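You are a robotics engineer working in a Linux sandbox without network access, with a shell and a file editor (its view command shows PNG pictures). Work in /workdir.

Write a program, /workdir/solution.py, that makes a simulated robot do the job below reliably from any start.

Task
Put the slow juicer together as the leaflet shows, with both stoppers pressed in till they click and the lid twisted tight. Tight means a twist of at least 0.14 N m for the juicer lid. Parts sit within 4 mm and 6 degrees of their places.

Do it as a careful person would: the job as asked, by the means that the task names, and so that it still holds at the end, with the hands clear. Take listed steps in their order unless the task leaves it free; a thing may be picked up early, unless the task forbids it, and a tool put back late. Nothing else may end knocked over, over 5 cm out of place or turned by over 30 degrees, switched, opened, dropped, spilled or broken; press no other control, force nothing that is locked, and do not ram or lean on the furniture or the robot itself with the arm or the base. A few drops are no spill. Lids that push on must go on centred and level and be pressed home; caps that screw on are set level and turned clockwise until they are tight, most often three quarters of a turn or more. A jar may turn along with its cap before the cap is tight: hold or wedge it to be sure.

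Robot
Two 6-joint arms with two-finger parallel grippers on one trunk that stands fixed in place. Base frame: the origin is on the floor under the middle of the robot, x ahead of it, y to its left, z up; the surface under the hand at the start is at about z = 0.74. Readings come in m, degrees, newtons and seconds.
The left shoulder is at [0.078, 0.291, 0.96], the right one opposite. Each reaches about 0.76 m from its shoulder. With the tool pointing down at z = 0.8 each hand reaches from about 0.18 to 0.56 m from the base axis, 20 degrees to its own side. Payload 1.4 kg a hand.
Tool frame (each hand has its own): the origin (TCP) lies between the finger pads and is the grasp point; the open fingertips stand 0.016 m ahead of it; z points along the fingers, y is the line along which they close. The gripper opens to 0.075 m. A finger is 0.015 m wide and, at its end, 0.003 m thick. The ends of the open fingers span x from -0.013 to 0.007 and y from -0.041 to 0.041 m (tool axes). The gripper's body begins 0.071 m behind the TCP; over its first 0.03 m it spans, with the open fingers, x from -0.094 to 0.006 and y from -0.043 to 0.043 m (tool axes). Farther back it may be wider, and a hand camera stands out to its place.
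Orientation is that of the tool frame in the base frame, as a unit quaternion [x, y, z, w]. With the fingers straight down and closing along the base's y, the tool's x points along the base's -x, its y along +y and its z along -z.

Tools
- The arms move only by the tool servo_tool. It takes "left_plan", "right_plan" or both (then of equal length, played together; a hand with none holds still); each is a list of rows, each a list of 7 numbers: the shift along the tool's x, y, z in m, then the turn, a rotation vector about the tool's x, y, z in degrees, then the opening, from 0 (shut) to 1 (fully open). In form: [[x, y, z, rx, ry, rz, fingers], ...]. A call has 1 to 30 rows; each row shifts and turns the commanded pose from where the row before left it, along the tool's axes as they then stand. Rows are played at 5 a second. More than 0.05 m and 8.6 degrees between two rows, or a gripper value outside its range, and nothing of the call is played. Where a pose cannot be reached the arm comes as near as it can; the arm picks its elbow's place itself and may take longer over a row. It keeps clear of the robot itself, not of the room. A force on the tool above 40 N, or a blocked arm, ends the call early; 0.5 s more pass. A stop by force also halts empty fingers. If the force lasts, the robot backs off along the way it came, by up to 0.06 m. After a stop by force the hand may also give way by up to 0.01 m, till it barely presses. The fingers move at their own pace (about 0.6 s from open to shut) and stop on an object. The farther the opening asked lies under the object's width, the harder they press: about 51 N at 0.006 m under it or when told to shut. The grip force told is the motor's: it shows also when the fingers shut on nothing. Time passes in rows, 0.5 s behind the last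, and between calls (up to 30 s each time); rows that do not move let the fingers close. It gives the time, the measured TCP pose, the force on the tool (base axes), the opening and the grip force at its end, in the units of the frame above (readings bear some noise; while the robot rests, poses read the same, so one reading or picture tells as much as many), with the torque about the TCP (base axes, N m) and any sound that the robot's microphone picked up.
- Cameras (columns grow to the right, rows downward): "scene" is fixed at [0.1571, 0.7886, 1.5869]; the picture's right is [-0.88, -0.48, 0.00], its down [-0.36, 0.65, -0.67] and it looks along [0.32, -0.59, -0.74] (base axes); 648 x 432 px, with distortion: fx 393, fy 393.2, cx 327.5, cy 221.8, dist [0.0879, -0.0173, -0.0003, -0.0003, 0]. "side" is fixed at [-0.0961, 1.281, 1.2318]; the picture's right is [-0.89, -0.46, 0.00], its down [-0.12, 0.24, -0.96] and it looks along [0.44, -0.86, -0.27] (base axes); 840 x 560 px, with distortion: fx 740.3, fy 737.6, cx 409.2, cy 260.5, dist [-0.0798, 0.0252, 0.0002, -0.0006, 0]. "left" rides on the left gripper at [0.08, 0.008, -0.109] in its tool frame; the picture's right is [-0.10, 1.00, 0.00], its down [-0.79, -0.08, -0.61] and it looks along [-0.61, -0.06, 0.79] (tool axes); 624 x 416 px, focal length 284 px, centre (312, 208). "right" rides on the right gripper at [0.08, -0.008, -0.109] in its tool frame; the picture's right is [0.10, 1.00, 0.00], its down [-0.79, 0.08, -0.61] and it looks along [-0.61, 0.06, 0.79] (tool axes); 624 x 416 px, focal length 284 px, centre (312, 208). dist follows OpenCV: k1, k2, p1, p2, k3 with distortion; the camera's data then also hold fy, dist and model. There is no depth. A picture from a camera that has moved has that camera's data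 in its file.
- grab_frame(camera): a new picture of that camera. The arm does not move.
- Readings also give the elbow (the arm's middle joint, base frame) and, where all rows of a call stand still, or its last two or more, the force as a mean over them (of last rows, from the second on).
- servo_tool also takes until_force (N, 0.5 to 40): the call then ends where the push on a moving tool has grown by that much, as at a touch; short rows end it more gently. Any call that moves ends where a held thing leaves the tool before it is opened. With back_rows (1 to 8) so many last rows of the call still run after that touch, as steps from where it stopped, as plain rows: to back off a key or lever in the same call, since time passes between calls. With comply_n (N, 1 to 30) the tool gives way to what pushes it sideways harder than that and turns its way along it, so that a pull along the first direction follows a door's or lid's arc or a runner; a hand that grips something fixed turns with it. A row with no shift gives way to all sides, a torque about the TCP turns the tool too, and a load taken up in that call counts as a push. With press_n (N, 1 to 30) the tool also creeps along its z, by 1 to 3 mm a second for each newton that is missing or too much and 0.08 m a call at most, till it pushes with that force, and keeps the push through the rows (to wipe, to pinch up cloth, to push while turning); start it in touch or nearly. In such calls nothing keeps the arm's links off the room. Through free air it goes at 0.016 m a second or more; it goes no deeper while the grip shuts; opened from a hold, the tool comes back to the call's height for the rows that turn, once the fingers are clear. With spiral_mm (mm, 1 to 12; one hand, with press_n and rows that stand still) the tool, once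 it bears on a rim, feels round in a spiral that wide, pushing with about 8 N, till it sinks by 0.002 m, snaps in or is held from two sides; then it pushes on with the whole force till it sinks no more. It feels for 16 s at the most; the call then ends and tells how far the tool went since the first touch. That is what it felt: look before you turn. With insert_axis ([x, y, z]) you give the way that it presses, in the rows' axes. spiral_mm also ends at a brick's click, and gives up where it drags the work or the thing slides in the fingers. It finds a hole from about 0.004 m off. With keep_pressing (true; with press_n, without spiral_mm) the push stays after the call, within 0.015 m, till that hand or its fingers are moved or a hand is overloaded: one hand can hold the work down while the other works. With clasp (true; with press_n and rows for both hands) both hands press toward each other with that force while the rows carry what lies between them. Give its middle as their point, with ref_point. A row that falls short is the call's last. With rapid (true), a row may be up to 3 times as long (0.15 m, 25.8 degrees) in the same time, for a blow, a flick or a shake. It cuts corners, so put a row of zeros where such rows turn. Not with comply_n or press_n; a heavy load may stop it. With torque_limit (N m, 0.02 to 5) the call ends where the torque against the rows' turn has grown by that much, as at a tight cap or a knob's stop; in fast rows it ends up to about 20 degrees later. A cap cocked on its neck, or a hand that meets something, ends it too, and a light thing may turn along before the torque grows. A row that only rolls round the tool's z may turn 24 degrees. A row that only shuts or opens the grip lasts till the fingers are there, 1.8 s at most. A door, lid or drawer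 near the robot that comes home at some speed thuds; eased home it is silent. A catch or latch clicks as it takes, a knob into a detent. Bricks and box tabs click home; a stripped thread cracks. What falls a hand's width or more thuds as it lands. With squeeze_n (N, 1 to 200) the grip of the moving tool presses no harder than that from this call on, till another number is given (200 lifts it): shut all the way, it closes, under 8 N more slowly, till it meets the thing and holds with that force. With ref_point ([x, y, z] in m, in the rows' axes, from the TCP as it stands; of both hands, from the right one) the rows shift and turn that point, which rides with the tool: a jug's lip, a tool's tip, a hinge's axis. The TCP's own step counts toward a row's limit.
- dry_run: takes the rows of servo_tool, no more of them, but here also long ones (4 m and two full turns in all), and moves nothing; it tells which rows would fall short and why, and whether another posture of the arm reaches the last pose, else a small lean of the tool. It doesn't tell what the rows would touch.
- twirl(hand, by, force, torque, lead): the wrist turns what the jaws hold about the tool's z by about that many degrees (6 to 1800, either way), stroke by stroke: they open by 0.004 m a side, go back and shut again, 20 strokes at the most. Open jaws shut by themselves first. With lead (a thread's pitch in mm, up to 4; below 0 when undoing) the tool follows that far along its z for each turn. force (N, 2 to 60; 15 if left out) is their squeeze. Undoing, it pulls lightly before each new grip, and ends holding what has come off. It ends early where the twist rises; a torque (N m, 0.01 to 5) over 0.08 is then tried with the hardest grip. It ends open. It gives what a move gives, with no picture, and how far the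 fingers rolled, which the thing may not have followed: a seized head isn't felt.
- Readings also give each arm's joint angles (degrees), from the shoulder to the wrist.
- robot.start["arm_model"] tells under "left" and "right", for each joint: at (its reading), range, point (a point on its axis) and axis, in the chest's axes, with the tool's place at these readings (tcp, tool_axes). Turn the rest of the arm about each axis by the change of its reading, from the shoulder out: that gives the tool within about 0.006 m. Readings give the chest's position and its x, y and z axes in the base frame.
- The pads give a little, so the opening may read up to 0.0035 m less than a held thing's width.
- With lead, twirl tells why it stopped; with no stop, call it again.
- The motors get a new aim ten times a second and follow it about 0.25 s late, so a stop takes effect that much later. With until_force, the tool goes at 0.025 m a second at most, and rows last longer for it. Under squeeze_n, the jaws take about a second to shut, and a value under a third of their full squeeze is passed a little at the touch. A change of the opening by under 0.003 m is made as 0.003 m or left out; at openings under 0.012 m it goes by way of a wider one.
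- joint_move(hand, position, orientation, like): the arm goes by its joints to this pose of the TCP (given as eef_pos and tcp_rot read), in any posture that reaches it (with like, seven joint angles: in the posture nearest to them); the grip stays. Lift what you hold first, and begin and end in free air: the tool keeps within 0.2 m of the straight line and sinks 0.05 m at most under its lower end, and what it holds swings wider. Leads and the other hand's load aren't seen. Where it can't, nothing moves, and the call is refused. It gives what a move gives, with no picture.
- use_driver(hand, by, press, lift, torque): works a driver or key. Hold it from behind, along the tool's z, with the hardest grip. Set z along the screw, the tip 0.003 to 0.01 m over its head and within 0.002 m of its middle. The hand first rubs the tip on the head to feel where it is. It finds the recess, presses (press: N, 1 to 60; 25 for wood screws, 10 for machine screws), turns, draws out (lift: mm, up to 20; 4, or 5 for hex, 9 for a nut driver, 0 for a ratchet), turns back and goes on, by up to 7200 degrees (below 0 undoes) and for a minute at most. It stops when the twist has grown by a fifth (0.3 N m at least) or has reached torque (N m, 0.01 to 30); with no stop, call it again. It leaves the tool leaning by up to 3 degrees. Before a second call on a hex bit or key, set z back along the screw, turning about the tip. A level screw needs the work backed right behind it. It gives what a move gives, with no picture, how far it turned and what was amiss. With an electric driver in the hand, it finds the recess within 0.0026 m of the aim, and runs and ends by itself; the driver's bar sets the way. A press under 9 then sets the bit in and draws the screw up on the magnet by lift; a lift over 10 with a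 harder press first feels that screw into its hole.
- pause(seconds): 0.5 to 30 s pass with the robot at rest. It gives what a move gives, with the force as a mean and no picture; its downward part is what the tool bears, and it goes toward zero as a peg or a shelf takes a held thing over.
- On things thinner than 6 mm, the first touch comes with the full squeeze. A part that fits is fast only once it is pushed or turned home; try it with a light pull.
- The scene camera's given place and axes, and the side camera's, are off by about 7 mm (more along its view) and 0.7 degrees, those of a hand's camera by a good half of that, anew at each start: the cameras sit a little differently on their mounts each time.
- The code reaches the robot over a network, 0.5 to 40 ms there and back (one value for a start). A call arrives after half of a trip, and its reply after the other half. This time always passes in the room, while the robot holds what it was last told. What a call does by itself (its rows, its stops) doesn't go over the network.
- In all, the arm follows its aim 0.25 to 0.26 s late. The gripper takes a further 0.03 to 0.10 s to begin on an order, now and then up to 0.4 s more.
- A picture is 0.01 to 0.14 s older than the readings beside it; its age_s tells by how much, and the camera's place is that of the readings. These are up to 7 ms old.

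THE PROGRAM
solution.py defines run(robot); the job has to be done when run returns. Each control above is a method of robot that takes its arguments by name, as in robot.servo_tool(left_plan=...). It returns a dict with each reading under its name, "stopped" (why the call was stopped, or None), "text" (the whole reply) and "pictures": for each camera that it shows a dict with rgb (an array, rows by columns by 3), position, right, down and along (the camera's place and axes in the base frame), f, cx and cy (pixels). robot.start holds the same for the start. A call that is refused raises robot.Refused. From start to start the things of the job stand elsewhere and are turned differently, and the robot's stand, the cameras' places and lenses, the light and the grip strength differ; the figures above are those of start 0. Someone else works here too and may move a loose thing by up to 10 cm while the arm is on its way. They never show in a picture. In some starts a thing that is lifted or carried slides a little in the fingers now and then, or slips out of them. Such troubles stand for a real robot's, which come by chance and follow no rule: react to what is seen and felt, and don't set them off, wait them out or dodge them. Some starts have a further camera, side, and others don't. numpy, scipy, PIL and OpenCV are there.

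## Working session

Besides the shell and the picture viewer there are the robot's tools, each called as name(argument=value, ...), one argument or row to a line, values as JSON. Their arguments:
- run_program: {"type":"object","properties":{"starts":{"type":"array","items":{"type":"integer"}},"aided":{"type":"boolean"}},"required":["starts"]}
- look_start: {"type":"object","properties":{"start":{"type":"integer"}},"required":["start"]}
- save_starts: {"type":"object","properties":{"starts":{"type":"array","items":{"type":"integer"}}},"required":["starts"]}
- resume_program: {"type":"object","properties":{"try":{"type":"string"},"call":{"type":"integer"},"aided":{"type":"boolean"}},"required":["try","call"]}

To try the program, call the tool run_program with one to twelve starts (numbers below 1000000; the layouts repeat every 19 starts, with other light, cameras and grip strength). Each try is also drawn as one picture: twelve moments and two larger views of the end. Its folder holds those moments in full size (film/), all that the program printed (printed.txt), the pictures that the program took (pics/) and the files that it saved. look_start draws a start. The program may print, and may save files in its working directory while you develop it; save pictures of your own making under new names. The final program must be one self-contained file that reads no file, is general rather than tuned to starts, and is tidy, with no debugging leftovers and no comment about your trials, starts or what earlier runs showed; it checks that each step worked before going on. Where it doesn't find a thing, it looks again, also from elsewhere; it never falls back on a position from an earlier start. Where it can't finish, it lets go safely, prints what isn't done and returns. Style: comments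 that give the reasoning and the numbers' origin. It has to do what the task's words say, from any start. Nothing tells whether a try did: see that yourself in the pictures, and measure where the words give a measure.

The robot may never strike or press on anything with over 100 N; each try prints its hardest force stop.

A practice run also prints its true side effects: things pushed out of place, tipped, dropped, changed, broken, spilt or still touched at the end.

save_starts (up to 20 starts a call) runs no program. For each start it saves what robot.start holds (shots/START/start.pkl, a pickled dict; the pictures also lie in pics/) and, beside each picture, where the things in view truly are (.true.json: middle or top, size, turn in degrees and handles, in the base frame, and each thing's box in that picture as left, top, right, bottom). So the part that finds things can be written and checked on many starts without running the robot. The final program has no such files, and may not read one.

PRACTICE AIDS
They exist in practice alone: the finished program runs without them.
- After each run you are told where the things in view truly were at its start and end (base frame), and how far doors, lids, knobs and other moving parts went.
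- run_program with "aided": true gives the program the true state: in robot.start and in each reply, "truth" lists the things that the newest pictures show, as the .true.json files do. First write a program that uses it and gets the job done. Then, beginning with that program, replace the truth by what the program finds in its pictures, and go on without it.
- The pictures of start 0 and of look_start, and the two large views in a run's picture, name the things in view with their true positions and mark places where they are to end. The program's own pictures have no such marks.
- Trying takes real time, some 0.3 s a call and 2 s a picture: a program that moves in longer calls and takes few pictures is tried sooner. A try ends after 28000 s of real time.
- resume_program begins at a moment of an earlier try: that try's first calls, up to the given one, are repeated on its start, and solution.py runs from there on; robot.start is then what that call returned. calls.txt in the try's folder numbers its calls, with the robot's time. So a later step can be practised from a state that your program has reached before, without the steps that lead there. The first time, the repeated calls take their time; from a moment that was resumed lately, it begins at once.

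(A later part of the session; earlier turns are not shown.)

View /workdir/tmp/a.png

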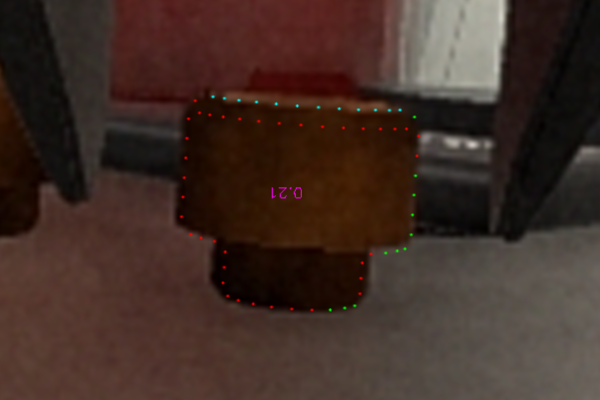

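```bash
cd /workdir && ls && ls src dev runs | head -150 && wc -l src/*
```

```text
dev
pics
runs
shots
solution.py
src
start0
tmp
truthlib.py
dev:
aid.py
build.py
cal1.py
cal2.py
cal3.py
cal4.py
cal5.py
cal6.py
calls.py
exp1.py
exp2.py
exp3.py
exp4.py
exp5.py
exp6.py
exp7.py
kin.py
pics.py
rec.py
replay.py
run6.py
run7.py
run8.py
shapes0.py
t1.py
t10.py
t11.py
t2.py
t3.py
t4.py
t5.py
t6.py
t7.py
t8.py
t9.py
trace.py
view.py
vis0.py

runs:
002_start2
003_start2
004_start0
004_start3
005_start11
005_start3
005_start4
005_start9
006_start2
006_start4
006_start5
006_start8
007_start5
008_start11
009_start11
009_start7
010_start7
011_start7
012_start7
013_start7
014_start7
015_start7
016_start7
017_start19
017_start20
017_start21
017_start22
017_start23
017_start24
017_start25
017_start26
017_start27
017_start28
018_start29
018_start30
018_start31
018_start32
018_start33
018_start34
018_start35
018_start36
018_start37
019_start38
019_start40
019_start42
019_start46

src:
a_math.py
b_shapes.py
c_arm.py
d_vision.py
e_world.py
e_xfind.py
f_hand.py
g_plan.py
h_look.py
i_job.py
  102 src/a_math.py
  235 src/b_shapes.py
  152 src/c_arm.py
  219 src/d_vision.py
  164 src/e_world.py
  116 src/e_xfind.py
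  173 src/f_hand.py
  149 src/g_plan.py
   96 src/h_look.py
  227 src/i_job.py
 1633 total
```

```bash
cd /workdir && cat src/a_math.py src/b_shapes.py
```

```text
"""Puts the slow juicer together in the leaflet's order."""
from collections import namedtuple
from functools import cached_property, lru_cache

import cv2
import numpy as np
from numpy.linalg import inv, norm
from scipy.sparse.csgraph import dijkstra
from scipy.spatial import cKDTree
from scipy.spatial.distance import cdist
from scipy.spatial.transform import Rotation

MM = 0.001
DEG = np.pi / 180
TABLE = 0.74  # height of the table top, from the task
X, Y, Z = 0, 1, 2


class Trouble(Exception):
    """A step didn't come out as it should."""


class Lost(Trouble):
    """A part isn't where it is thought to be."""


class NoWay(Trouble):
    """An arm can't get somewhere; it hasn't moved."""


# ---------------------------------------------------------------------------
# Poses are 4 x 4 matrices. All helpers also take stacks of them.
# ---------------------------------------------------------------------------

def shift(x=0.0, y=0.0, z=0.0):
    offset = np.stack(np.broadcast_arrays(x, y, z), -1)
    pose = np.zeros(offset.shape[:-1] + (4, 4)) + np.eye(4)
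    pose[..., :3, 3] = offset
    return pose


def turn(axis, angle):
    pose = np.zeros(np.shape(angle) + (4, 4)) + np.eye(4)
    i, j = (axis + 1) % 3, (axis + 2) % 3
    pose[..., i, i] = pose[..., j, j] = np.cos(angle)
    pose[..., j, i], pose[..., i, j] = np.sin(angle), -np.sin(angle)
    return pose


def frame(axes, origin):
    pose = shift(*origin)
    pose[:3, :3] = Rotation.from_matrix(axes).as_matrix()
    return pose


def nudge(step):
    """The pose for six numbers: a shift and a rotation vector."""
    pose = shift(*np.moveaxis(step[..., :3], -1, 0))
    pose[..., :3, :3] = Rotation.from_rotvec(np.array(step[..., 3:])).as_matrix()
    return pose


def step_between(a, b):
    """The six numbers that lead from pose a to pose b, in a's axes."""
    pose = inv(a) @ b
    return np.concatenate([pose[..., :3, 3], Rotation.from_matrix(pose[..., :3, :3]).as_rotvec()], -1)


def between(a, b, shares):
    return a @ nudge(np.multiply.outer(shares, step_between(a, b)))


def apply(pose, points):
    moved = np.asarray(points) @ np.swapaxes(pose[..., :3, :3], -1, -2)
    return moved + (pose[..., :3, 3] if np.ndim(points) == 1 else pose[..., None, :3, 3])


def unit(v):
    return v / np.maximum(norm(v, axis=-1, keepdims=True), 1e-12)


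def wrap(angle, period=2 * np.pi):
    return (angle + period / 2) % period - period / 2


def yaw_of(pose):
    return np.arctan2(pose[1, 0] - pose[0, 1], pose[0, 0] + pose[1, 1])


def lean_of(pose):
    return np.arccos(np.clip(pose[2, 2], -1, 1))


def spread(across, up, lean, yaw):
    """Standard deviations of a pose, given in mm and degrees."""
    return np.array([across * MM, across * MM, up * MM, lean * DEG, lean * DEG, yaw * DEG])


def tool_at(x, y, z, heading, tilt):
    """A tool pose with the fingers closing level, tilted from straight down toward the heading."""
    return shift(x, y, z) @ turn(Z, heading) @ turn(Y, np.pi - tilt)


# ---------------------------------------------------------------------------
# Shapes. They serve to predict edges in a picture and to keep clear of things.
# ---------------------------------------------------------------------------

# Brightness and two colour differences, so that a coloured edge stands out from a shadow's.
OPPONENT = np.array([[1 / 3, 1 / 3, 1 / 3], [0.7, -0.7, 0], [0.35, 0.35, -0.7]])
# The paints as the cameras show them (red, green, blue) where the table reads 0.5.
GREY, BLACK, RED, ORANGE, GREEN, WHITE, BROWN, MESH, STEEL, CLEAR = range(10)
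PAINT = np.array([(.5, .5, .5), (.2, .2, .2), (.58, .14, .14), (.85, .5, .14), (.22, .55, .24),
                  (.82, .82, .79), (.42, .25, .14), (.42, .43, .45), (.4, .4, .4), (.5, .53, .52)]) @ OPPONENT.T


class Shape:
    """Turned surfaces and boxes, given in mm from the middle of the thing's foot."""
    CELL = 0.5 * MM
    FAR = 0.08  # distances are worked out up to this far

    def __init__(self, lean=0, yaws=(0,)):
        self.cones, self.boxes, self.notches, self.fields = [], [], [], {}
        self.radius = self.height = 0.0
        self.stance = turn(X, -lean * DEG)  # how it stands on the table
        self.yaws = np.array(yaws) * DEG  # the turns at which it looks different

    def lathe(self, paint, *profile, x=0, sharp=True):
        """Turns a line of (radius, height) points about an upright axis. Only sharp ones give edges."""
        points = np.array(profile) * MM
        self.cones += [(x * MM, *a, *b, paint, sharp) for a, b in zip(points, points[1:])]
        self.radius = max(self.radius, abs(x) * MM + points[:, 0].max())
        self.height = max(self.height, points[:, 1].max())
        return self

    def box(self, paint, *spans):
        corners = np.sort(np.transpose(spans), 0) * MM
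        self.boxes.append((corners, paint))
        self.radius = max(self.radius, norm(abs(corners[:, :2]).max(0)))
        self.height = max(self.height, corners[1, 2])
        return self

    def notch(self, *spans):
        self.notches.append(np.sort(np.transpose(spans), 0) * MM)
        return self

    def in_notch(self, points):
        inside = np.zeros(len(points), bool)
        for low, high in self.notches:
            inside |= np.all((points > low) & (points < high), -1)
        return inside

    def ball(self):
        return np.array([0, 0, self.height / 2]), np.hypot(self.radius, self.height / 2)

    @cached_property
    def skin(self):
        """Points about a centimetre apart on all turned surfaces and box edges."""
        points = [self.outline(np.array([1.0, 0, 0]), 0.01)[0]]
        for x, r0, z0, r1, z1, _, _ in self.cones:
            for r, z in np.linspace((r0, z0), (r1, z1), int(abs(z1 - z0) / 0.015) + 2)[1:-1]:
                angle = np.arange(0, 2 * np.pi, 0.012 / r)
                points.append(np.c_[x + r * np.cos(angle), r * np.sin(angle), np.full(len(angle), z)])
        return np.vstack(points)

    @cached_property
    def corners(self):
        bounds = np.array([self.skin.min(0), self.skin.max(0)])
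        return np.array([bounds[pick, range(3)] for pick in np.ndindex(2, 2, 2)])

    def cast(self, eye, rays):
        """Depth, paint, upward share of the normal and face number of each ray's first opaque hit."""
        hits = np.tile([np.inf, GREY, 0, -1], (len(rays), 1))

        def take(depth, valid, paint, upward, face):
            i = np.flatnonzero(valid & (depth > 0) & (depth < hits[:, 0]))
            if self.notches:
                i = i[~self.in_notch(eye + rays[i] * depth[i, None])]
            for column, value in enumerate((depth, paint, upward, face)):
                hits[i, column] = value[i] if np.ndim(value) else value

        dx, dy, dz = rays.T
        with np.errstate(all="ignore"):
            for face, (x, r0, z0, r1, z1, paint, _) in enumerate(self.cones):
                ex, ey = eye[0] - x, eye[1]
                if paint == CLEAR:
                    continue
                if z0 == z1:
                    t = (z0 - eye[2]) / dz
                    r = np.hypot(ex + t * dx, ey + t * dy)
                    take(t, (r - r0) * (r - r1) <= 0, paint, np.sign(eye[2] - z0), face)
                    continue
                slope = (r1 - r0) / (z1 - z0)
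                r_eye, dr = r0 + slope * (eye[2] - z0), slope * dz
                a, b = dx * dx + dy * dy - dr * dr, ex * dx + ey * dy - r_eye * dr
                root = np.sqrt(b * b - a * (ex * ex + ey * ey - r_eye * r_eye))
                for sign in (-1, 1):
                    t = (sign * root - b) / a
                    z = eye[2] + t * dz
                    take(t, (z - z0) * (z - z1) <= 0, paint, sign * slope / np.hypot(1, slope), face)
            for k, (corners, paint) in enumerate(self.boxes):
                t = (corners[:, None] - eye) / rays
                enter, axis = t.min(0).max(1), t.min(0).argmax(1)
                take(enter, enter < t.max(0).min(1), paint, -np.sign(dz) * (axis == Z), 100 + 3 * k + axis)
        return hits

    def outline(self, eye, spacing):
        """Points, tangents and paints along all rims, box edges and the sides as seen from the eye."""
        pieces, rims = [], {}

        def line(a, b, paint):
            n = int(np.ceil(norm(b - a) / spacing))
            points = a + np.outer((np.arange(n) + 0.5) / n, b - a)
            pieces.append(np.c_[points, np.tile([*unit(b - a), paint], (n, 1))])

        for x, r0, z0, r1, z1, paint, sharp in self.cones:
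            if not sharp:
                continue
            rims.setdefault((x, r0, z0), paint)
            rims.setdefault((x, r1, z1), paint)
            if z0 != z1:
                cosine = (r0 + (r1 - r0) / (z1 - z0) * (eye[2] - z0)) / np.hypot(eye[0] - x, eye[1])
                for sign in (-1, 1) if abs(cosine) < 0.95 else ():
                    angle = np.arctan2(eye[1], eye[0] - x) + sign * np.arccos(cosine)
                    out = np.array([np.cos(angle), np.sin(angle), 0])
                    line([x, 0, z0] + r0 * out, [x, 0, z1] + r1 * out, paint)
        for (x, r, z), paint in rims.items():
            angle = np.linspace(0, 2 * np.pi, int(np.ceil(2 * np.pi * r / spacing)), endpoint=False)
            c, s, one = np.cos(angle), np.sin(angle), np.ones_like(angle)
            pieces.append(np.c_[x + r * c, r * s, z * one, -s, c, 0 * one, paint * one])
        for corners, paint in self.boxes:
            for pick in np.ndindex(2, 2, 2):
                for axis in np.flatnonzero(np.array(pick) == 0):
                    start = corners[pick, range(3)]
                    line(start, np.where(np.arange(3) == axis, corners[1], start), paint)
        table = np.vstack(pieces)
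        table = table[~self.in_notch(table[:, :3])]
        return table[:, :3], table[:, 3:6], table[:, 6].astype(int)

    def distance(self, points):
        """How far the points are from the surface; turned surfaces are looked up by radius and height."""
        if self.cones and not self.fields:
            size = ((np.array([self.height + 2 * self.FAR, self.radius + self.FAR])) / self.CELL).astype(int)
            for axis in {cone[0] for cone in self.cones}:
                drawing = np.ones(size, np.uint8)
                for _, *ends, _, _ in (cone for cone in self.cones if cone[0] == axis):
                    cells = np.round((np.reshape(ends, (2, 2)) + [0, self.FAR]) / self.CELL).astype(int)
                    cv2.line(drawing, *map(tuple, cells.tolist()), 0)
                self.fields[axis] = cv2.distanceTransform(drawing, cv2.DIST_L2, 5) * self.CELL
        nearest = np.full(len(points), self.FAR)
        for axis, field in self.fields.items():
            row = np.clip((points[:, 2] + self.FAR) / self.CELL + 0.5, 0, field.shape[0] - 1)
            column = np.minimum(np.hypot(points[:, 0] - axis, points[:, 1]) / self.CELL + 0.5, field.shape[1] - 1)
            nearest = np.minimum(nearest, field[row.astype(int), column.astype(int)])
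        for (low, high), _ in self.boxes:
            nearest = np.minimum(nearest, norm(points - np.clip(points, low, high), axis=1))
        return nearest


def make_shapes():
    """The parts' sizes, from fitting these very shapes to close pictures of them from all sides."""
    def cup(paint):
        return (Shape().lathe(paint, (25, 0), (28.35, 85), (25.3, 85))
                .lathe(paint, (25.3, 85), (22.5, 3), (0, 3), sharp=False))

    # On base and bowl, -x is the pulp side with the wide spout and +x the juice side.
    base = (Shape(yaws=range(0, 180, 10)).box(BLACK, (-134, 134), (-68.8, 68.8), (0, 9.9))
            .lathe(RED, (59.7, 9.9), (59.7, 116.2))
            .lathe(BLACK, (59.7, 116.2), (59.7, 131.9), (55.5, 131.9), (55.5, 125), (6.9, 125))
            .lathe(STEEL, (6.9, 125), (6.9, 135.2), (5.2, 135.2), (5.2, 157), (0, 157)))
    bowl = Shape(yaws=range(0, 180, 10)).lathe(CLEAR, (54, 0), (54, 58), (51.2, 58)).lathe(CLEAR, (51.2, 3), (9, 3), sharp=False)
    cage = (Shape(yaws=range(0, 180, 20)).lathe(WHITE, (49.3, 53), (49.3, 66), (45.3, 66), (45.3, 53), (49.3, 53))
            .lathe(WHITE, (49.4, 0), (49.4, 7.8), (44.3, 7.8), (44.3, 0)))
    for side, spout in ((-1, 16.7), (1, 11.6)):
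        base.lathe(BLACK, (31.4, 9.9), (31.4, 15.9), (27.4, 15.9), (27.4, 9.9), x=98.6 * side)
        base.notch((40 * side, 70 * side), (-spout - 2.5, spout + 2.5), (125.3, 140))
        bowl.box(BLACK, (53 * side, 99.4 * side), (-spout, spout), (0, 18.9))
        bowl.lathe(BLACK, (11.9, 18.9), (11.9, 27.3), (8.1, 27.3), (8.1, 18.9), x=79.9 * side)
        cage.box(WHITE, (45.2 * side, 48.3 * side), (-3.9, 3.9), (7.8, 53))
        cage.box(ORANGE, (-3.9, 3.9), (45.2 * side, 48.3 * side), (7.8, 53))
    return {
        "base": base, "bowl": bowl, "cage": cage, "pulp cup": cup(BLACK), "juice cup": cup(CLEAR),
        "sieve": (Shape().lathe(MESH, (18.3, 0), (20.6, 13.8))
                  .lathe(GREEN, (20.6, 13.8), (28.8, 13.8), (28.8, 25), (25.2, 25), (20.5, 13.9))
                  .lathe(MESH, (20.5, 13.9), (17.3, 1), (0, 1), sharp=False)),
        "seal": Shape().lathe(ORANGE, (13.9, 0), (13.9, 7.6), (7.7, 7.6), (7.7, 0)),
        "screen": (Shape().lathe(BLACK, (29.4, 0), (29.4, 5)).lathe(MESH, (29.4, 5), (42.9, 63.9))
                   .lathe(BLACK, (42.9, 63.9), (43, 78), (39.3, 78))
                   .lathe(BLACK, (39.3, 78), (39.3, 63.9), (27.4, 5), (16, 5), sharp=False)),
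        "auger": (Shape().lathe(BROWN, (20.8, 0), (20.8, 5))
                  .lathe(BROWN, (20.8, 5), (29, 45), (27, 54), (8.8, 68), sharp=False)
                  .lathe(BROWN, (8.8, 68), (8.8, 86), (7, 88), (0, 88))),
        "stopper": Shape().lathe(ORANGE, (7, 0), (7, 6.3), (11.7, 6.3), (11.7, 18.3), (10.6, 20), (0, 20)),
        "lid": (Shape().lathe(BLACK, (58, 0), (58, 12.7), (54.1, 12.7), (54.1, 0))
                .lathe(CLEAR, (50.7, 12.7), (50.7, 39.7), (21.2, 57.8), (21.2, 105), (18, 105))),
        "hopper": (Shape().lathe(RED, (25, 0), (25, 15.4), (42.3, 33.3), (42.3, 44), (38.6, 44))
                   .lathe(RED, (38.6, 44), (38.6, 35), (19, 15.4), (19, 0), sharp=False)),
        "pusher": Shape().lathe(BLACK, (16.6, 0), (16.6, 52), (21.9, 52), (21.9, 55.5), (11.8, 55.5),
                                (11.8, 91.2), (8.9, 96), (0, 96)),
        # The leaflet leans back and faces the robot. Its black panel tells it from the walls.
        "leaflet": (Shape(lean=30, yaws=range(-130, -49, 5)).box(WHITE, (-210, 210), (0, 4), (4, 306))
                    .box(BLACK, (87, 195), (-0.5, 0), (23, 80)).box(RED, (123, 159), (-1, 0), (34, 70))
                    .box(BLACK, (-5, 42), (-0.5, 0), (24, 62)).box(RED, (-176, -146), (-0.5, 0), (48, 70))),
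        # The robot's own slab and mast, measured in the room cameras' pictures, from table height.
        "stand": (Shape().box(BLACK, (-85, 155), (-435, 435), (58, 130))
                  .box(BLACK, (-85, -15), (-35, 35), (130, 900))),
    }


SHAPES = make_shapes()


# A way to hold a part, in mm: the width between the pads, the height of the fingertips' lowest point, the radius of
# the wall that is pinched (0: across the whole part) and how far the pads go past the part's middle.
Hold = namedtuple("Hold", "width lowest wall past", defaults=(0, 0))
CUP_HOLDS = [Hold(56.5, 63), Hold(3, 70, wall=26.8)]
STOPPER_HOLDS = [Hold(23.4, 8.5), Hold(23.4, 10.5, past=4)]  # the second is for reaching over the bowl

# One step of the leaflet, in mm. The part ends on a support, at (x, z) in that one's axes. On its way down it has
# to be over everything at "over" and centred at "entry" above that seat; at "rest" it stops unless it is pushed or
# turned. Its turn on the seat counts up to "period" degrees. The squeeze is in N; the best hold comes first.
Step = namedtuple("Step", "support x z over entry rest period squeeze holds")
STEPS = {
    "pulp cup": Step("base", -98.6, 12, 4, 4, 0, 10, 20, CUP_HOLDS),
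    "juice cup": Step("base", 98.6, 12, 4, 4, 0, 10, 20, CUP_HOLDS),
    "sieve": Step("juice cup", 0, 71.2, 14, 14, 0, 10, 20, [Hold(57.6, 15)]),
    "bowl": Step("base", 0, 125, 32, 32, 0, 360, 40, [Hold(3, 39, wall=52.6)]),
    "seal": Step("base", 0, 129, 55, 29, 24, 10, 2, [Hold(27.8, 1.5)]),  # more squeeze would press it oval
    "cage": Step("bowl", 0, 4, 55, 55, 0, 180, 30, [Hold(4, 56.5, wall=47.3)]),
    "screen": Step("bowl", 0, 4, 66, 29, 0, 10, 30, [Hold(3.7, 67.5, wall=41.1)]),
    "auger": Step("base", 0, 137, 70, 21, 15, 10, 40, [Hold(17.6, 71)]),
    "pulp stopper": Step("bowl", -79.9, 21.3, 6.3, 6.3, 1, 10, 40, STOPPER_HOLDS),
    "juice stopper": Step("bowl", 79.9, 21.3, 6.3, 6.3, 1, 10, 40, STOPPER_HOLDS),
    "lid": Step("bowl", 0, 50, 50, 20, 4, 10, 30, [Hold(42.4, 78)]),
    "hopper": Step("lid", 0, 90, 15, 15, 0, 10, 30, [Hold(3.7, 34.5, wall=40.4)]),
    "pusher": Step("hopper", 0, -34, 78, 49, 0, 10, 30, [Hold(23.6, 76)]),
}
TWISTED = ("auger", "lid")
```

```bash
cd /workdir && cat src/c_arm.py src/d_vision.py
```

```text
# ---------------------------------------------------------------------------
# The arms: geometry, and the errors that lie between their readings and the truth.
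# ---------------------------------------------------------------------------

# Lengths and joint ranges are those of robot.start["arm_model"], the ranges less about 3 degrees.
UPPER_ARM, FOREARM, FOREARM_SET, WRIST = 0.264, 0.245, 0.06, 0.074
TOOL = shift(0.0437, 0, 0.1664)
JOINT_LOW = np.array([-145, -85, 22, -86, 5, -115]) * DEG  # 22: the elbow is straight at 14 degrees
JOINT_HIGH = np.array([170, 115, 172, 86, 175, 115]) * DEG
STIFFNESS = np.array([400, 400, 350, 18, 20, 15])  # N m per radian, from leaning on the table
FULL_GAP = 0.075

# A finger in slices, in mm and tool axes, as measured in the hand's own picture:
# z, lowest x, highest x, and its thickness at those two.
FINGER = np.array([(16.5, -6, 5.5, 2.4, 2.4), (1.5, -19, 6, 3, 5.2), (-11, -31, 6, 3, 7.4), (-38, -57, 6, 4, 19),
                   (-46, -68, 7, 6, 22.5), (-56, -94, 7.7, 22.7, 22.7), (-66, -94, 7.7, 22.7, 22.7)]) * MM
# Its outline in that picture (x, distance from the pad's face, z), for finding the camera's mount.
FINGER_OUTLINE = np.array([(-55.8, 3, -37.5), (-24.4, 0.5, -4.3), (-6.1, 0.1, 16.1), (5, 0.2, 16.7), (6, 2.4, 15.9),
                           (5.8, 5.2, 1.5), (6, 7.4, -11.3), (5.5, 22.1, -45.4), (7.7, 22.7, -54)]) * MM
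CARRIAGE = np.array([(x, y, z) for x in (-94, 7) for y in (-52, 52) for z in (-101, -66)]) * MM


def finger_slices(gap, levels=FINGER[:, 0]):
    """Corners of the fingers' slices: (finger, slice, corner, xyz)."""
    x0, x1, t0, t1 = (np.interp(-levels, -FINGER[:, 0], column) for column in FINGER.T[1:])
    one = np.array([(x0, 0 * t0, levels), (x1, 0 * t1, levels), (x1, t1, levels), (x0, t0, levels)])
    one = one.transpose(2, 0, 1) + [0, gap / 2, 0]
    return np.array([one, one * [1, -1, 1]])


@lru_cache
def hand_balls(gap):
    """The hand as balls (x, y, z, radius) in tool axes; dense and small at the fingertips."""
    balls = []
    for finger in finger_slices(gap, np.array([16.5, 12, 7, 1.5, -5, -12, -20, -29, -38, -47, -56, -65]) * MM):
        for corners in finger:
            spacing = 0.007 + 0.14 * (FINGER[0, 0] - corners[0, 2])
            for a, b in zip(corners, np.roll(corners, -1, 0)):
                n = int(np.ceil(norm(b - a) / spacing))
                balls += [(*(a + (b - a) * i / n), 0) for i in range(n)]
    balls += [(x, y, -0.083, 0.018) for x in (-0.08, -0.056, -0.032, -0.008) for y in np.linspace(-0.036, 0.036, 4)]
    balls += [(-0.0437, 0, z, 0.031) for z in (-0.11, -0.135, -0.16, -0.18)]  # the gripper's motor
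    balls += [(x, 0, -0.128, 0.009) for x in np.arange(-0.005, 0.075, 0.012)]  # the camera's boom
    return np.array(balls + [(0.089, 0, -0.121, 0.021)])  # the camera


# Balls on the links: link number, place in that link's axes, radius.
LINK_BALLS = np.array([(0, 0, 0, -0.06, 0.045), (1, 0, 0, 0, 0.05), (2, 0, 0, 0, 0.05), (3, 0, 0, 0, 0.04)]
                      + [(1, 0, 0, z, 0.038) for z in (0.055, 0.105, 0.16, 0.21)]
                      + [(2, -FOREARM_SET, 0, z, 0.036) for z in (0.03, 0.075, 0.12, 0.16, 0.2)]
                      + [(3, -0.047, 0, WRIST, 0.037), (3, -0.03, 0, 0.03, 0.03)])


class Arm:
    """One arm. Its share of the world's state vector holds the errors of its readings."""
    # Joint offsets, pose of the foot, sag per N m, camera mount, and what is left at any one posture.
    OFFSET, FOOT, SAG, MOUNT, LOCAL = slice(0, 6), slice(6, 12), slice(12, 18), slice(18, 24), slice(24, 30)
    # Their means and spreads, from comparing readings with pictures of known things.
    MEAN = np.r_[np.zeros(10), -0.7 * DEG, 0, np.array([0, 0.03, 0.07, 0.3, 0.5, 0]) * DEG, np.zeros(12)]
    SPREAD = np.r_[np.array([0.6, 0.7, 0.8, 2.2, 1.5, 3.2]) * DEG, spread(7, 7, 0.5, 0.3),
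                   np.array([0.01, 0.04, 0.08, 0.2, 0.3, 0.01]) * DEG, spread(3, 5, 0.3, 0.3),
                   spread(0.6, 0.6, 0.2, 0.2)]

    def __init__(self, world, name):
        self.world, self.name = world, name
        self.side = 1 if name == "left" else -1
        self.shoulder = np.array([0.06, 0.3 * self.side, 0.96])
        self.state = world.enlarge(self.MEAN, self.SPREAD)
        right = unit(np.array([-0.097 * self.side, 0.995, 0]))
        along = unit(np.array([-0.608, -0.0592 * self.side, 0.7915]))
        self.mount = frame(np.c_[right, np.cross(along, right), along], (0.08, 0.0075 * self.side, -0.109))
        self.read(world.robot.start)
        self.aim, self.opening = self.reading, FULL_GAP
        self.q_seen = self.q
        self.load = None

    def read(self, reply):
        axes = Rotation.from_quat(reply[self.name + "_tcp_rot"]).as_matrix()
        self.reading = frame(axes, reply[self.name + "_eef_pos"])
        self.q = self.solve(self.reading)
        self.gap = reply[self.name + "_finger_gap"]
        self.force, self.torque = np.array(reply[self.name + "_wrist_force"]), np.array(reply[self.name + "_ft_torque"])

    def links(self, q):
        """Frames of the six links and the tool, by the arm's drawing."""
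        q, side = np.moveaxis(q, -1, 0), self.side
        frames = [shift(*self.shoulder) @ turn(Z, -side * q[0])]
        for link in (shift(0.02) @ turn(Y, q[1]), shift(z=UPPER_ARM) @ turn(Y, q[2]),
                     shift(-FOREARM_SET, 0, FOREARM) @ turn(Y, q[3]),
                     shift(z=WRIST) @ turn(X, side * (np.pi / 2 - q[4])), turn(Z, -side * q[5]), TOOL):
            frames.append(frames[-1] @ link)
        return frames

    def solve(self, tool):
        """Joint angles for a tool pose, elbow up. Out of reach, the elbow comes out straight."""
        wrist = tool @ inv(TOOL)
        x, y, z = np.moveaxis(wrist[..., :3, 3] - self.shoulder, -1, 0)
        bearing = np.arctan2(y, x)
        axes = turn(Z, -bearing) @ wrist
        pitch = wrap(np.arctan2(axes[..., 0, 2], axes[..., 2, 2]) - 0.75 * np.pi) + 0.75 * np.pi
        out, up = np.hypot(x, y) - 0.02 - WRIST * np.sin(pitch), z - WRIST * np.cos(pitch)
        forearm = np.hypot(FOREARM, FOREARM_SET)
        bend = np.arccos(np.clip((out ** 2 + up ** 2 - UPPER_ARM ** 2 - forearm ** 2) / (2 * UPPER_ARM * forearm), -1, 1))
        lift = np.arctan2(out, up) - np.arctan2(forearm * np.sin(bend), UPPER_ARM + forearm * np.cos(bend))
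        elbow = bend + np.arctan2(FOREARM_SET, FOREARM)
        return np.stack([-self.side * bearing, lift, elbow, pitch - lift - elbow,
                         np.pi / 2 + self.side * np.arcsin(np.clip(axes[..., 1, 2], -1, 1)),
                         -self.side * np.arctan2(axes[..., 1, 0], axes[..., 1, 1])], -1)

    def joint_error(self, q, errors):
        """The joints' offsets, and their sag under the links' weight (kg and places fitted to pictures)."""
        frames, torque = self.links(q), np.zeros(np.shape(q))
        for link, mass, place in ((1, 1.4, (0, 0, 0.13)), (2, 0.98, (-0.05, 0, 0.12)),
                                  (3, 0.47, (0, 0, 0.06)), (5, 1.0, (0.01, 0, 0.07))):
            for joint in range(1, min(link, 4) + 1):
                axis = frames[joint][..., :3, Y] if joint < 4 else -self.side * frames[joint][..., :3, X]
                lever = apply(frames[link], place) - frames[joint][..., :3, 3]
                torque[..., joint] += 9.81 * mass * np.cross(lever, axis)[..., Z]
        return errors[..., self.OFFSET] + errors[..., self.SAG] * torque

    def foot(self, errors):
        return shift(*self.shoulder) @ nudge(errors[..., self.FOOT]) @ shift(*-self.shoulder)

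    def true_links(self, q, state=None):
        errors = (self.world.state if state is None else state)[..., self.state]
        frames = self.foot(errors) @ np.array(self.links(q + self.joint_error(q, errors)))
        frames[-1] = frames[-1] @ nudge(errors[..., self.LOCAL])
        return frames

    def pose(self, state=None):
        """Where the tool truly is."""
        return self.true_links(self.q, state)[-1]

    def joints_for(self, tool):
        """The joint readings at which the tool truly has this pose, and their room to the limits."""
        errors = self.world.state[self.state]
        q = self.solve(inv(self.foot(errors)) @ tool @ inv(nudge(errors[self.LOCAL])))
        q = q - self.joint_error(q, errors)
        return q, np.minimum(q - JOINT_LOW, JOINT_HIGH - q).min(-1)

    def link_balls(self, frames):
        places = [apply(frames[int(ball[0])], ball[1:4]) for ball in LINK_BALLS]
        return np.stack(places, -2), LINK_BALLS[:, 4]

    def balls(self):
        """The whole arm, coarsely, where it stands."""
        frames, hand = self.true_links(self.q), hand_balls(round(self.gap, 3))
        hand = np.vstack([hand[hand[:, 3] > 0], [(-0.03, 0, -0.04, 0.055), (0, 0, 0, 0.012 + self.gap / 2)]])
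        places, radii = self.link_balls(frames)
        return np.vstack([places, apply(frames[-1], hand[:, :3])]), np.r_[radii, hand[:, 3]]


# ---------------------------------------------------------------------------
# Pictures, and fitting a shape's edges to them.
# ---------------------------------------------------------------------------

class View:
    """A picture without distortion, in opponent colours, with the robot masked out."""

    def __init__(self, picture):
        rgb, self.f = picture["rgb"], picture["f"]
        if "dist" in picture:
            lens, ideal = (np.array([[self.f, 0, picture["cx"]], [0, fy, picture["cy"]], [0, 0, 1]])
                           for fy in (picture["fy"], self.f))
            rgb = cv2.undistort(rgb, lens, np.array(picture["dist"]), None, ideal)
        self.centre = np.array([picture["cx"], picture["cy"]]) - 0.5  # pixel centres are whole numbers here
        self.given = frame(np.c_[picture["right"], picture["down"], picture["along"]], picture["position"])
        # Table, walls and floor are grey and fill the brighter half: they set white balance and exposure.
        sample = rgb[::4, ::4].reshape(-1, 3).astype(float)
        grey = np.median(sample[sample.sum(1) > np.percentile(sample.sum(1), 45)], 0)
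        self.colour = cv2.transform((rgb * (0.55 / grey)).astype(np.float32), OPPONENT)
        self.covered = (rgb.max(2) == 0).astype(np.uint8) if "dist" in picture else np.zeros(rgb.shape[:2], np.uint8)
        self.own_hand = np.zeros_like(self.covered)
        self.to_tool = np.eye(4)
        self.slopes = {}

    def pixels(self, points):
        return points[..., :2] / np.maximum(points[..., 2:], 1e-3) * self.f + self.centre

    def at(self, image, pixels, outside=0):
        grid = pixels.astype(np.float32).reshape(len(pixels), -1, 2)
        values = cv2.remap(image, grid, None, cv2.INTER_LINEAR, borderValue=outside)
        return values.reshape(pixels.shape[:-1] + image.shape[2:])

    def cover_balls(self, places, radii):
        for place, radius in zip(places, radii):
            if place[2] > 1.5 * radius:
                size = radius * self.f * norm(place) / place[2] ** 2 + 3
                cv2.circle(self.covered, tuple(self.pixels(place).astype(int).tolist()), int(size), 1, -1)

    def cover_hand(self, mount, gap):
        """Draws the camera's own hand. All of it lies at x below 8 mm in tool axes."""
        self.to_tool = mount
        pieces = [finger[i:i + 2].reshape(-1, 3) for finger in finger_slices(gap) for i in range(len(FINGER) - 1)]
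        for corners in pieces + [CARRIAGE]:
            hull = cv2.convexHull(np.round(self.pixels(apply(inv(mount), corners))).astype(np.int32))
            cv2.fillConvexPoly(self.own_hand, hull, 1)
        self.near_hand = cv2.dilate(self.own_hand, np.ones((9, 9), np.uint8))

    def shows(self, points):
        """Whether points in camera axes are in the picture and not behind the robot."""
        pixels = self.pixels(points)
        inside = np.all((pixels > 3) & (pixels < np.array(self.covered.shape[::-1]) - 4), -1) & (points[:, 2] > 0.03)
        u, v = np.round(pixels[inside]).astype(int).T
        hidden = self.covered[v, u] > 0
        if self.own_hand.any():
            hidden |= (self.near_hand[v, u] > 0) & (apply(self.to_tool, points[inside])[:, X] < 8 * MM)
        inside[inside] = ~hidden
        return inside

    def slope(self, blur):
        """The picture's gradient to the right and downward."""
        if blur not in self.slopes:
            smooth = cv2.GaussianBlur(self.colour, (0, 0), blur)
            self.slopes[blur] = [cv2.Sobel(smooth, -1, i, 1 - i, scale=blur / 8) for i in (1, 0)]
        return self.slopes[blur]


def cast_scene(scene, rays):
    """Like Shape.cast, for (shape, pose in camera axes) pairs; the last column tells which was hit."""
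    hits = np.tile([np.inf, GREY, 0, -1, -1], (len(rays), 1))
    for k, (shape, pose) in enumerate(scene):
        middle, radius = shape.ball()
        middle = apply(pose, middle)
        i = np.flatnonzero(middle @ middle - (rays @ middle) ** 2 < radius ** 2)
        if len(i):
            own = shape.cast(inv(pose)[:3, 3], rays[i] @ pose[:3, :3])
            nearer = own[:, 0] < hits[i, 0]
            hits[i[nearer], :4], hits[i[nearer], 4] = own[nearer], k
    return hits


class Edges:
    """Points on a thing's edges, with the direction and the colour step that the picture should show."""

    def __init__(self, view, pose, points, tangents, steps, weights):
        self.view, self.pose, self.points, self.steps, self.weights = view, pose, points, steps, weights
        seen = apply(pose, points)
        self.pixels = view.pixels(seen)
        along = unit(view.pixels(apply(pose, points + 1e-4 * tangents)) - self.pixels)
        self.normals = np.c_[-along[:, 1], along[:, 0]]
        # How far each point moves across its edge, in pixels, for a step of the thing in its own axes.
        rate = np.c_[self.normals, -(self.normals * seen[:, :2]).sum(1) / seen[:, 2]] * view.f / seen[:, 2:]
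        rate = rate @ pose[:3, :3]
        self.rates = np.c_[rate, np.cross(points, rate)]
        size = norm(steps, axis=1)
        self.clear = size == 0  # an edge of clear plastic may be lighter or darker than what is behind it
        self.needed = np.clip(0.25 * size, 0.02, 0.08)

    @classmethod
    def of_shape(cls, view, shape, pose, others, spacing=4):
        eye = inv(pose)[:3, 3]
        points, tangents, paints = shape.outline(eye, spacing * max(norm(eye - shape.ball()[0]), 0.1) / view.f)
        keep = view.shows(apply(pose, points))
        points, tangents, clear = points[keep], tangents[keep], paints[keep] == CLEAR
        seen = apply(pose, points)
        depth = norm(seen, axis=1)
        across = np.cross(seen / depth[:, None], tangents @ pose[:3, :3].T)
        # A ray just to each side of a point tells whether it is in sight, and which paints meet there.
        offset = unit(across) * (0.8 * depth / view.f)[:, None]
        a, b = np.split(cast_scene([(shape, pose)] + others, unit(np.vstack([seen + offset, seen - offset]))), 2)
        near, far = np.minimum(a[:, 0], b[:, 0]), np.maximum(a[:, 0], b[:, 0])
        own = np.where(a[:, 0] < b[:, 0], a[:, 4], b[:, 4]) == 0
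        divides = np.any(a[:, 3:] != b[:, 3:], 1) | (far > near + 4 * MM)
        keep = np.where(clear, near > depth - 3 * MM, own & divides & (abs(near - depth) < 15 * MM))
        keep &= (far > depth - 3 * MM) & (norm(across, axis=1) > 0.3)
        keep &= (near > depth - 5 * MM) | (abs(tangents[:, Z]) > 0.1)
        if len(points):
            before_hand = view.at(view.own_hand, view.pixels(seen)) > 0
            for hit in a, b:
                hit[before_hand & (hit[:, 0] > depth + 0.03), 1:3] = BLACK, 0
        # The light comes from above. Where colours differ, brightness counts for less, as it varies more.
        lit = [PAINT[hit[:, 1].astype(int)] * np.where(hit[:, 1] == GREY, 1, 0.8 + 0.3 * hit[:, 2])[:, None]
               for hit in (a, b)]
        steps = lit[0] - lit[1]
        steps[:, 0] *= np.where(norm(steps[:, 1:], axis=1) > 0.1, 0.4, 1)
        steps[clear] = 0
        keep &= clear | (norm(steps, axis=1) > 0.02)
        weights = np.where(clear | (a[:, 1] == b[:, 1]), 0.3, 1)
        return cls(view, pose, points[keep], tangents[keep], steps[keep], weights[keep])

    @classmethod
    def of_fingers(cls, view, pose, gap):
        shares = (np.arange(5)[:, None, None] + 0.5) / 5
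        tangents = np.diff(FINGER_OUTLINE, axis=0)
        points = (FINGER_OUTLINE[:-1] + shares * tangents + [0, gap / 2, 0]).reshape(-1, 3)
        tangents = np.tile(unit(tangents), (5, 1))
        points, tangents = np.vstack([points, points * [1, -1, 1]]), np.vstack([tangents, tangents * [-1, 1, -1]])
        return cls(view, pose, points, tangents, np.tile([-0.3, 0, 0], (len(points), 1)), np.ones(len(points)))

    def agreement(self, change):
        """How much a colour change, of shape (points, any, 3), is like the expected step."""
        return np.where(self.clear[:, None], norm(change, axis=2), np.einsum("ntc,nc->nt", change, unit(self.steps)))

    def scores(self, poses, blur):
        """How well the edges fall on the picture's at each of these poses."""
        pixels = self.view.pixels(apply(poses, self.points)).swapaxes(0, 1)
        right, down = (self.view.at(slope, pixels) for slope in self.view.slope(blur))
        change = right * self.normals[:, 0, None, None] + down * self.normals[:, 1, None, None]
        strength = self.agreement(change) / (0.7 * self.needed[:, None])
        return self.weights @ (strength / (1 + abs(strength))) / self.weights.sum()

    def probe(self, reach):
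        """Finds the picture's edges along each normal: their offsets, and strengths from 0 to 1."""
        t = np.arange(-reach - 1.5, reach + 1.6, 0.5)
        line = self.pixels[:, None] + self.normals[:, None] * t[:, None]
        along = self.normals[:, None, ::-1] * [-1, 1]
        profile = sum(self.view.at(self.view.colour, line + k * along) for k in (-1.3, 0, 1.3)) / 3
        change = profile[:, 4:] - profile[:, :-4]
        step = self.agreement((change[:, :-2] + 2 * change[:, 1:-1] + change[:, 2:]) / 4) / self.needed[:, None]
        a, b, c = step[:, :-2], step[:, 1:-1], step[:, 2:]
        peak = (b > a) & (b >= c) & (b > 0.3)
        self.offsets = t[4:-4] + 0.25 * (a - c) / np.where(peak, a - 2 * b + c, -1)
        self.strengths = np.where(peak, b * b / (1 + b * b), 0)

    def match(self, step, sigma):
        """For the thing moved by a step: the offset of the likeliest edge at each point, and its credit."""
        credit = self.strengths * np.exp(-0.5 * ((self.offsets - (self.rates @ step)[:, None]) / sigma) ** 2)
        best = np.arange(len(credit)), credit.argmax(1)
        return self.offsets[best], credit[best]


class Fit:
    """A thing's pose in camera axes, fitted to one picture, starting from a pose with a covariance."""
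    FEWEST = 12  # edge points

    def __init__(self, edges_at, pose, covariance):
        self.pose, self.quality, self.support = pose, 0.0, 0.0
        edges = edges_at(pose, 6)
        self.in_sight = len(edges.points) >= self.FEWEST
        if not self.in_sight:
            return
        self.search(edges, covariance)
        prior = inv(covariance)
        for sigma in 2.5, 1.5, 1.0:
            edges = edges_at(self.pose, 4)
            if len(edges.points) < self.FEWEST:
                return
            edges.probe(int(2 * sigma) + 1)
            back, step = step_between(self.pose, pose), np.zeros(6)
            for _ in range(3):
                offsets, credit = edges.match(step, sigma)
                # Neighbouring points err alike, so each counts as good to about 1.5 pixels only.
                weighted = edges.rates.T * credit * edges.weights / 2
                information, pull = weighted @ edges.rates, weighted @ offsets
                step = np.linalg.solve(information + prior, pull + prior @ back)
            self.pose = self.pose @ nudge(step)
        self.edges, self.credit = edges, edges.match(step, 1.0)[1]
        self.support = edges.weights.sum()
        self.quality = self.credit @ edges.weights / self.support
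        # What the picture alone says, as a step from the fitted pose, with the shapes' own errors added.
        self.noise = inv(information + np.diag(spread(100, 100, 60, 60) ** -2))
        self.step = self.noise @ (pull - information @ step)
        sight = 0.004 * (inv(self.pose)[:3, 3])
        self.noise += np.diag(spread(0.3, 0.3, 0.4, 0.4) ** 2)
        self.noise[:3, :3] += np.outer(sight, sight)

    def search(self, edges, covariance):
        """Where the edges may be several pixels off, tries random poses and closes in on the best."""
        random, origin, best = np.random.default_rng(0), self.pose, np.zeros(6)
        root = np.linalg.cholesky(covariance)
        doubt, scale = np.sqrt(np.mean(np.sum((edges.rates @ root) ** 2, 1))), 1.0
        while doubt * scale > 1.5:
            steps = best + scale * random.normal(size=(800 if scale == 1 else 300, 6)) @ root.T
            steps[0] = best
            scores = edges.scores(origin @ nudge(steps), 4 if doubt * scale > 12 else 2 if doubt * scale > 4 else 1.3)
            best = steps[np.argmax(scores - 0.004 * np.sum((steps @ inv(root).T) ** 2, 1))]
            scale *= 0.55
        self.pose = origin @ nudge(best)
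```

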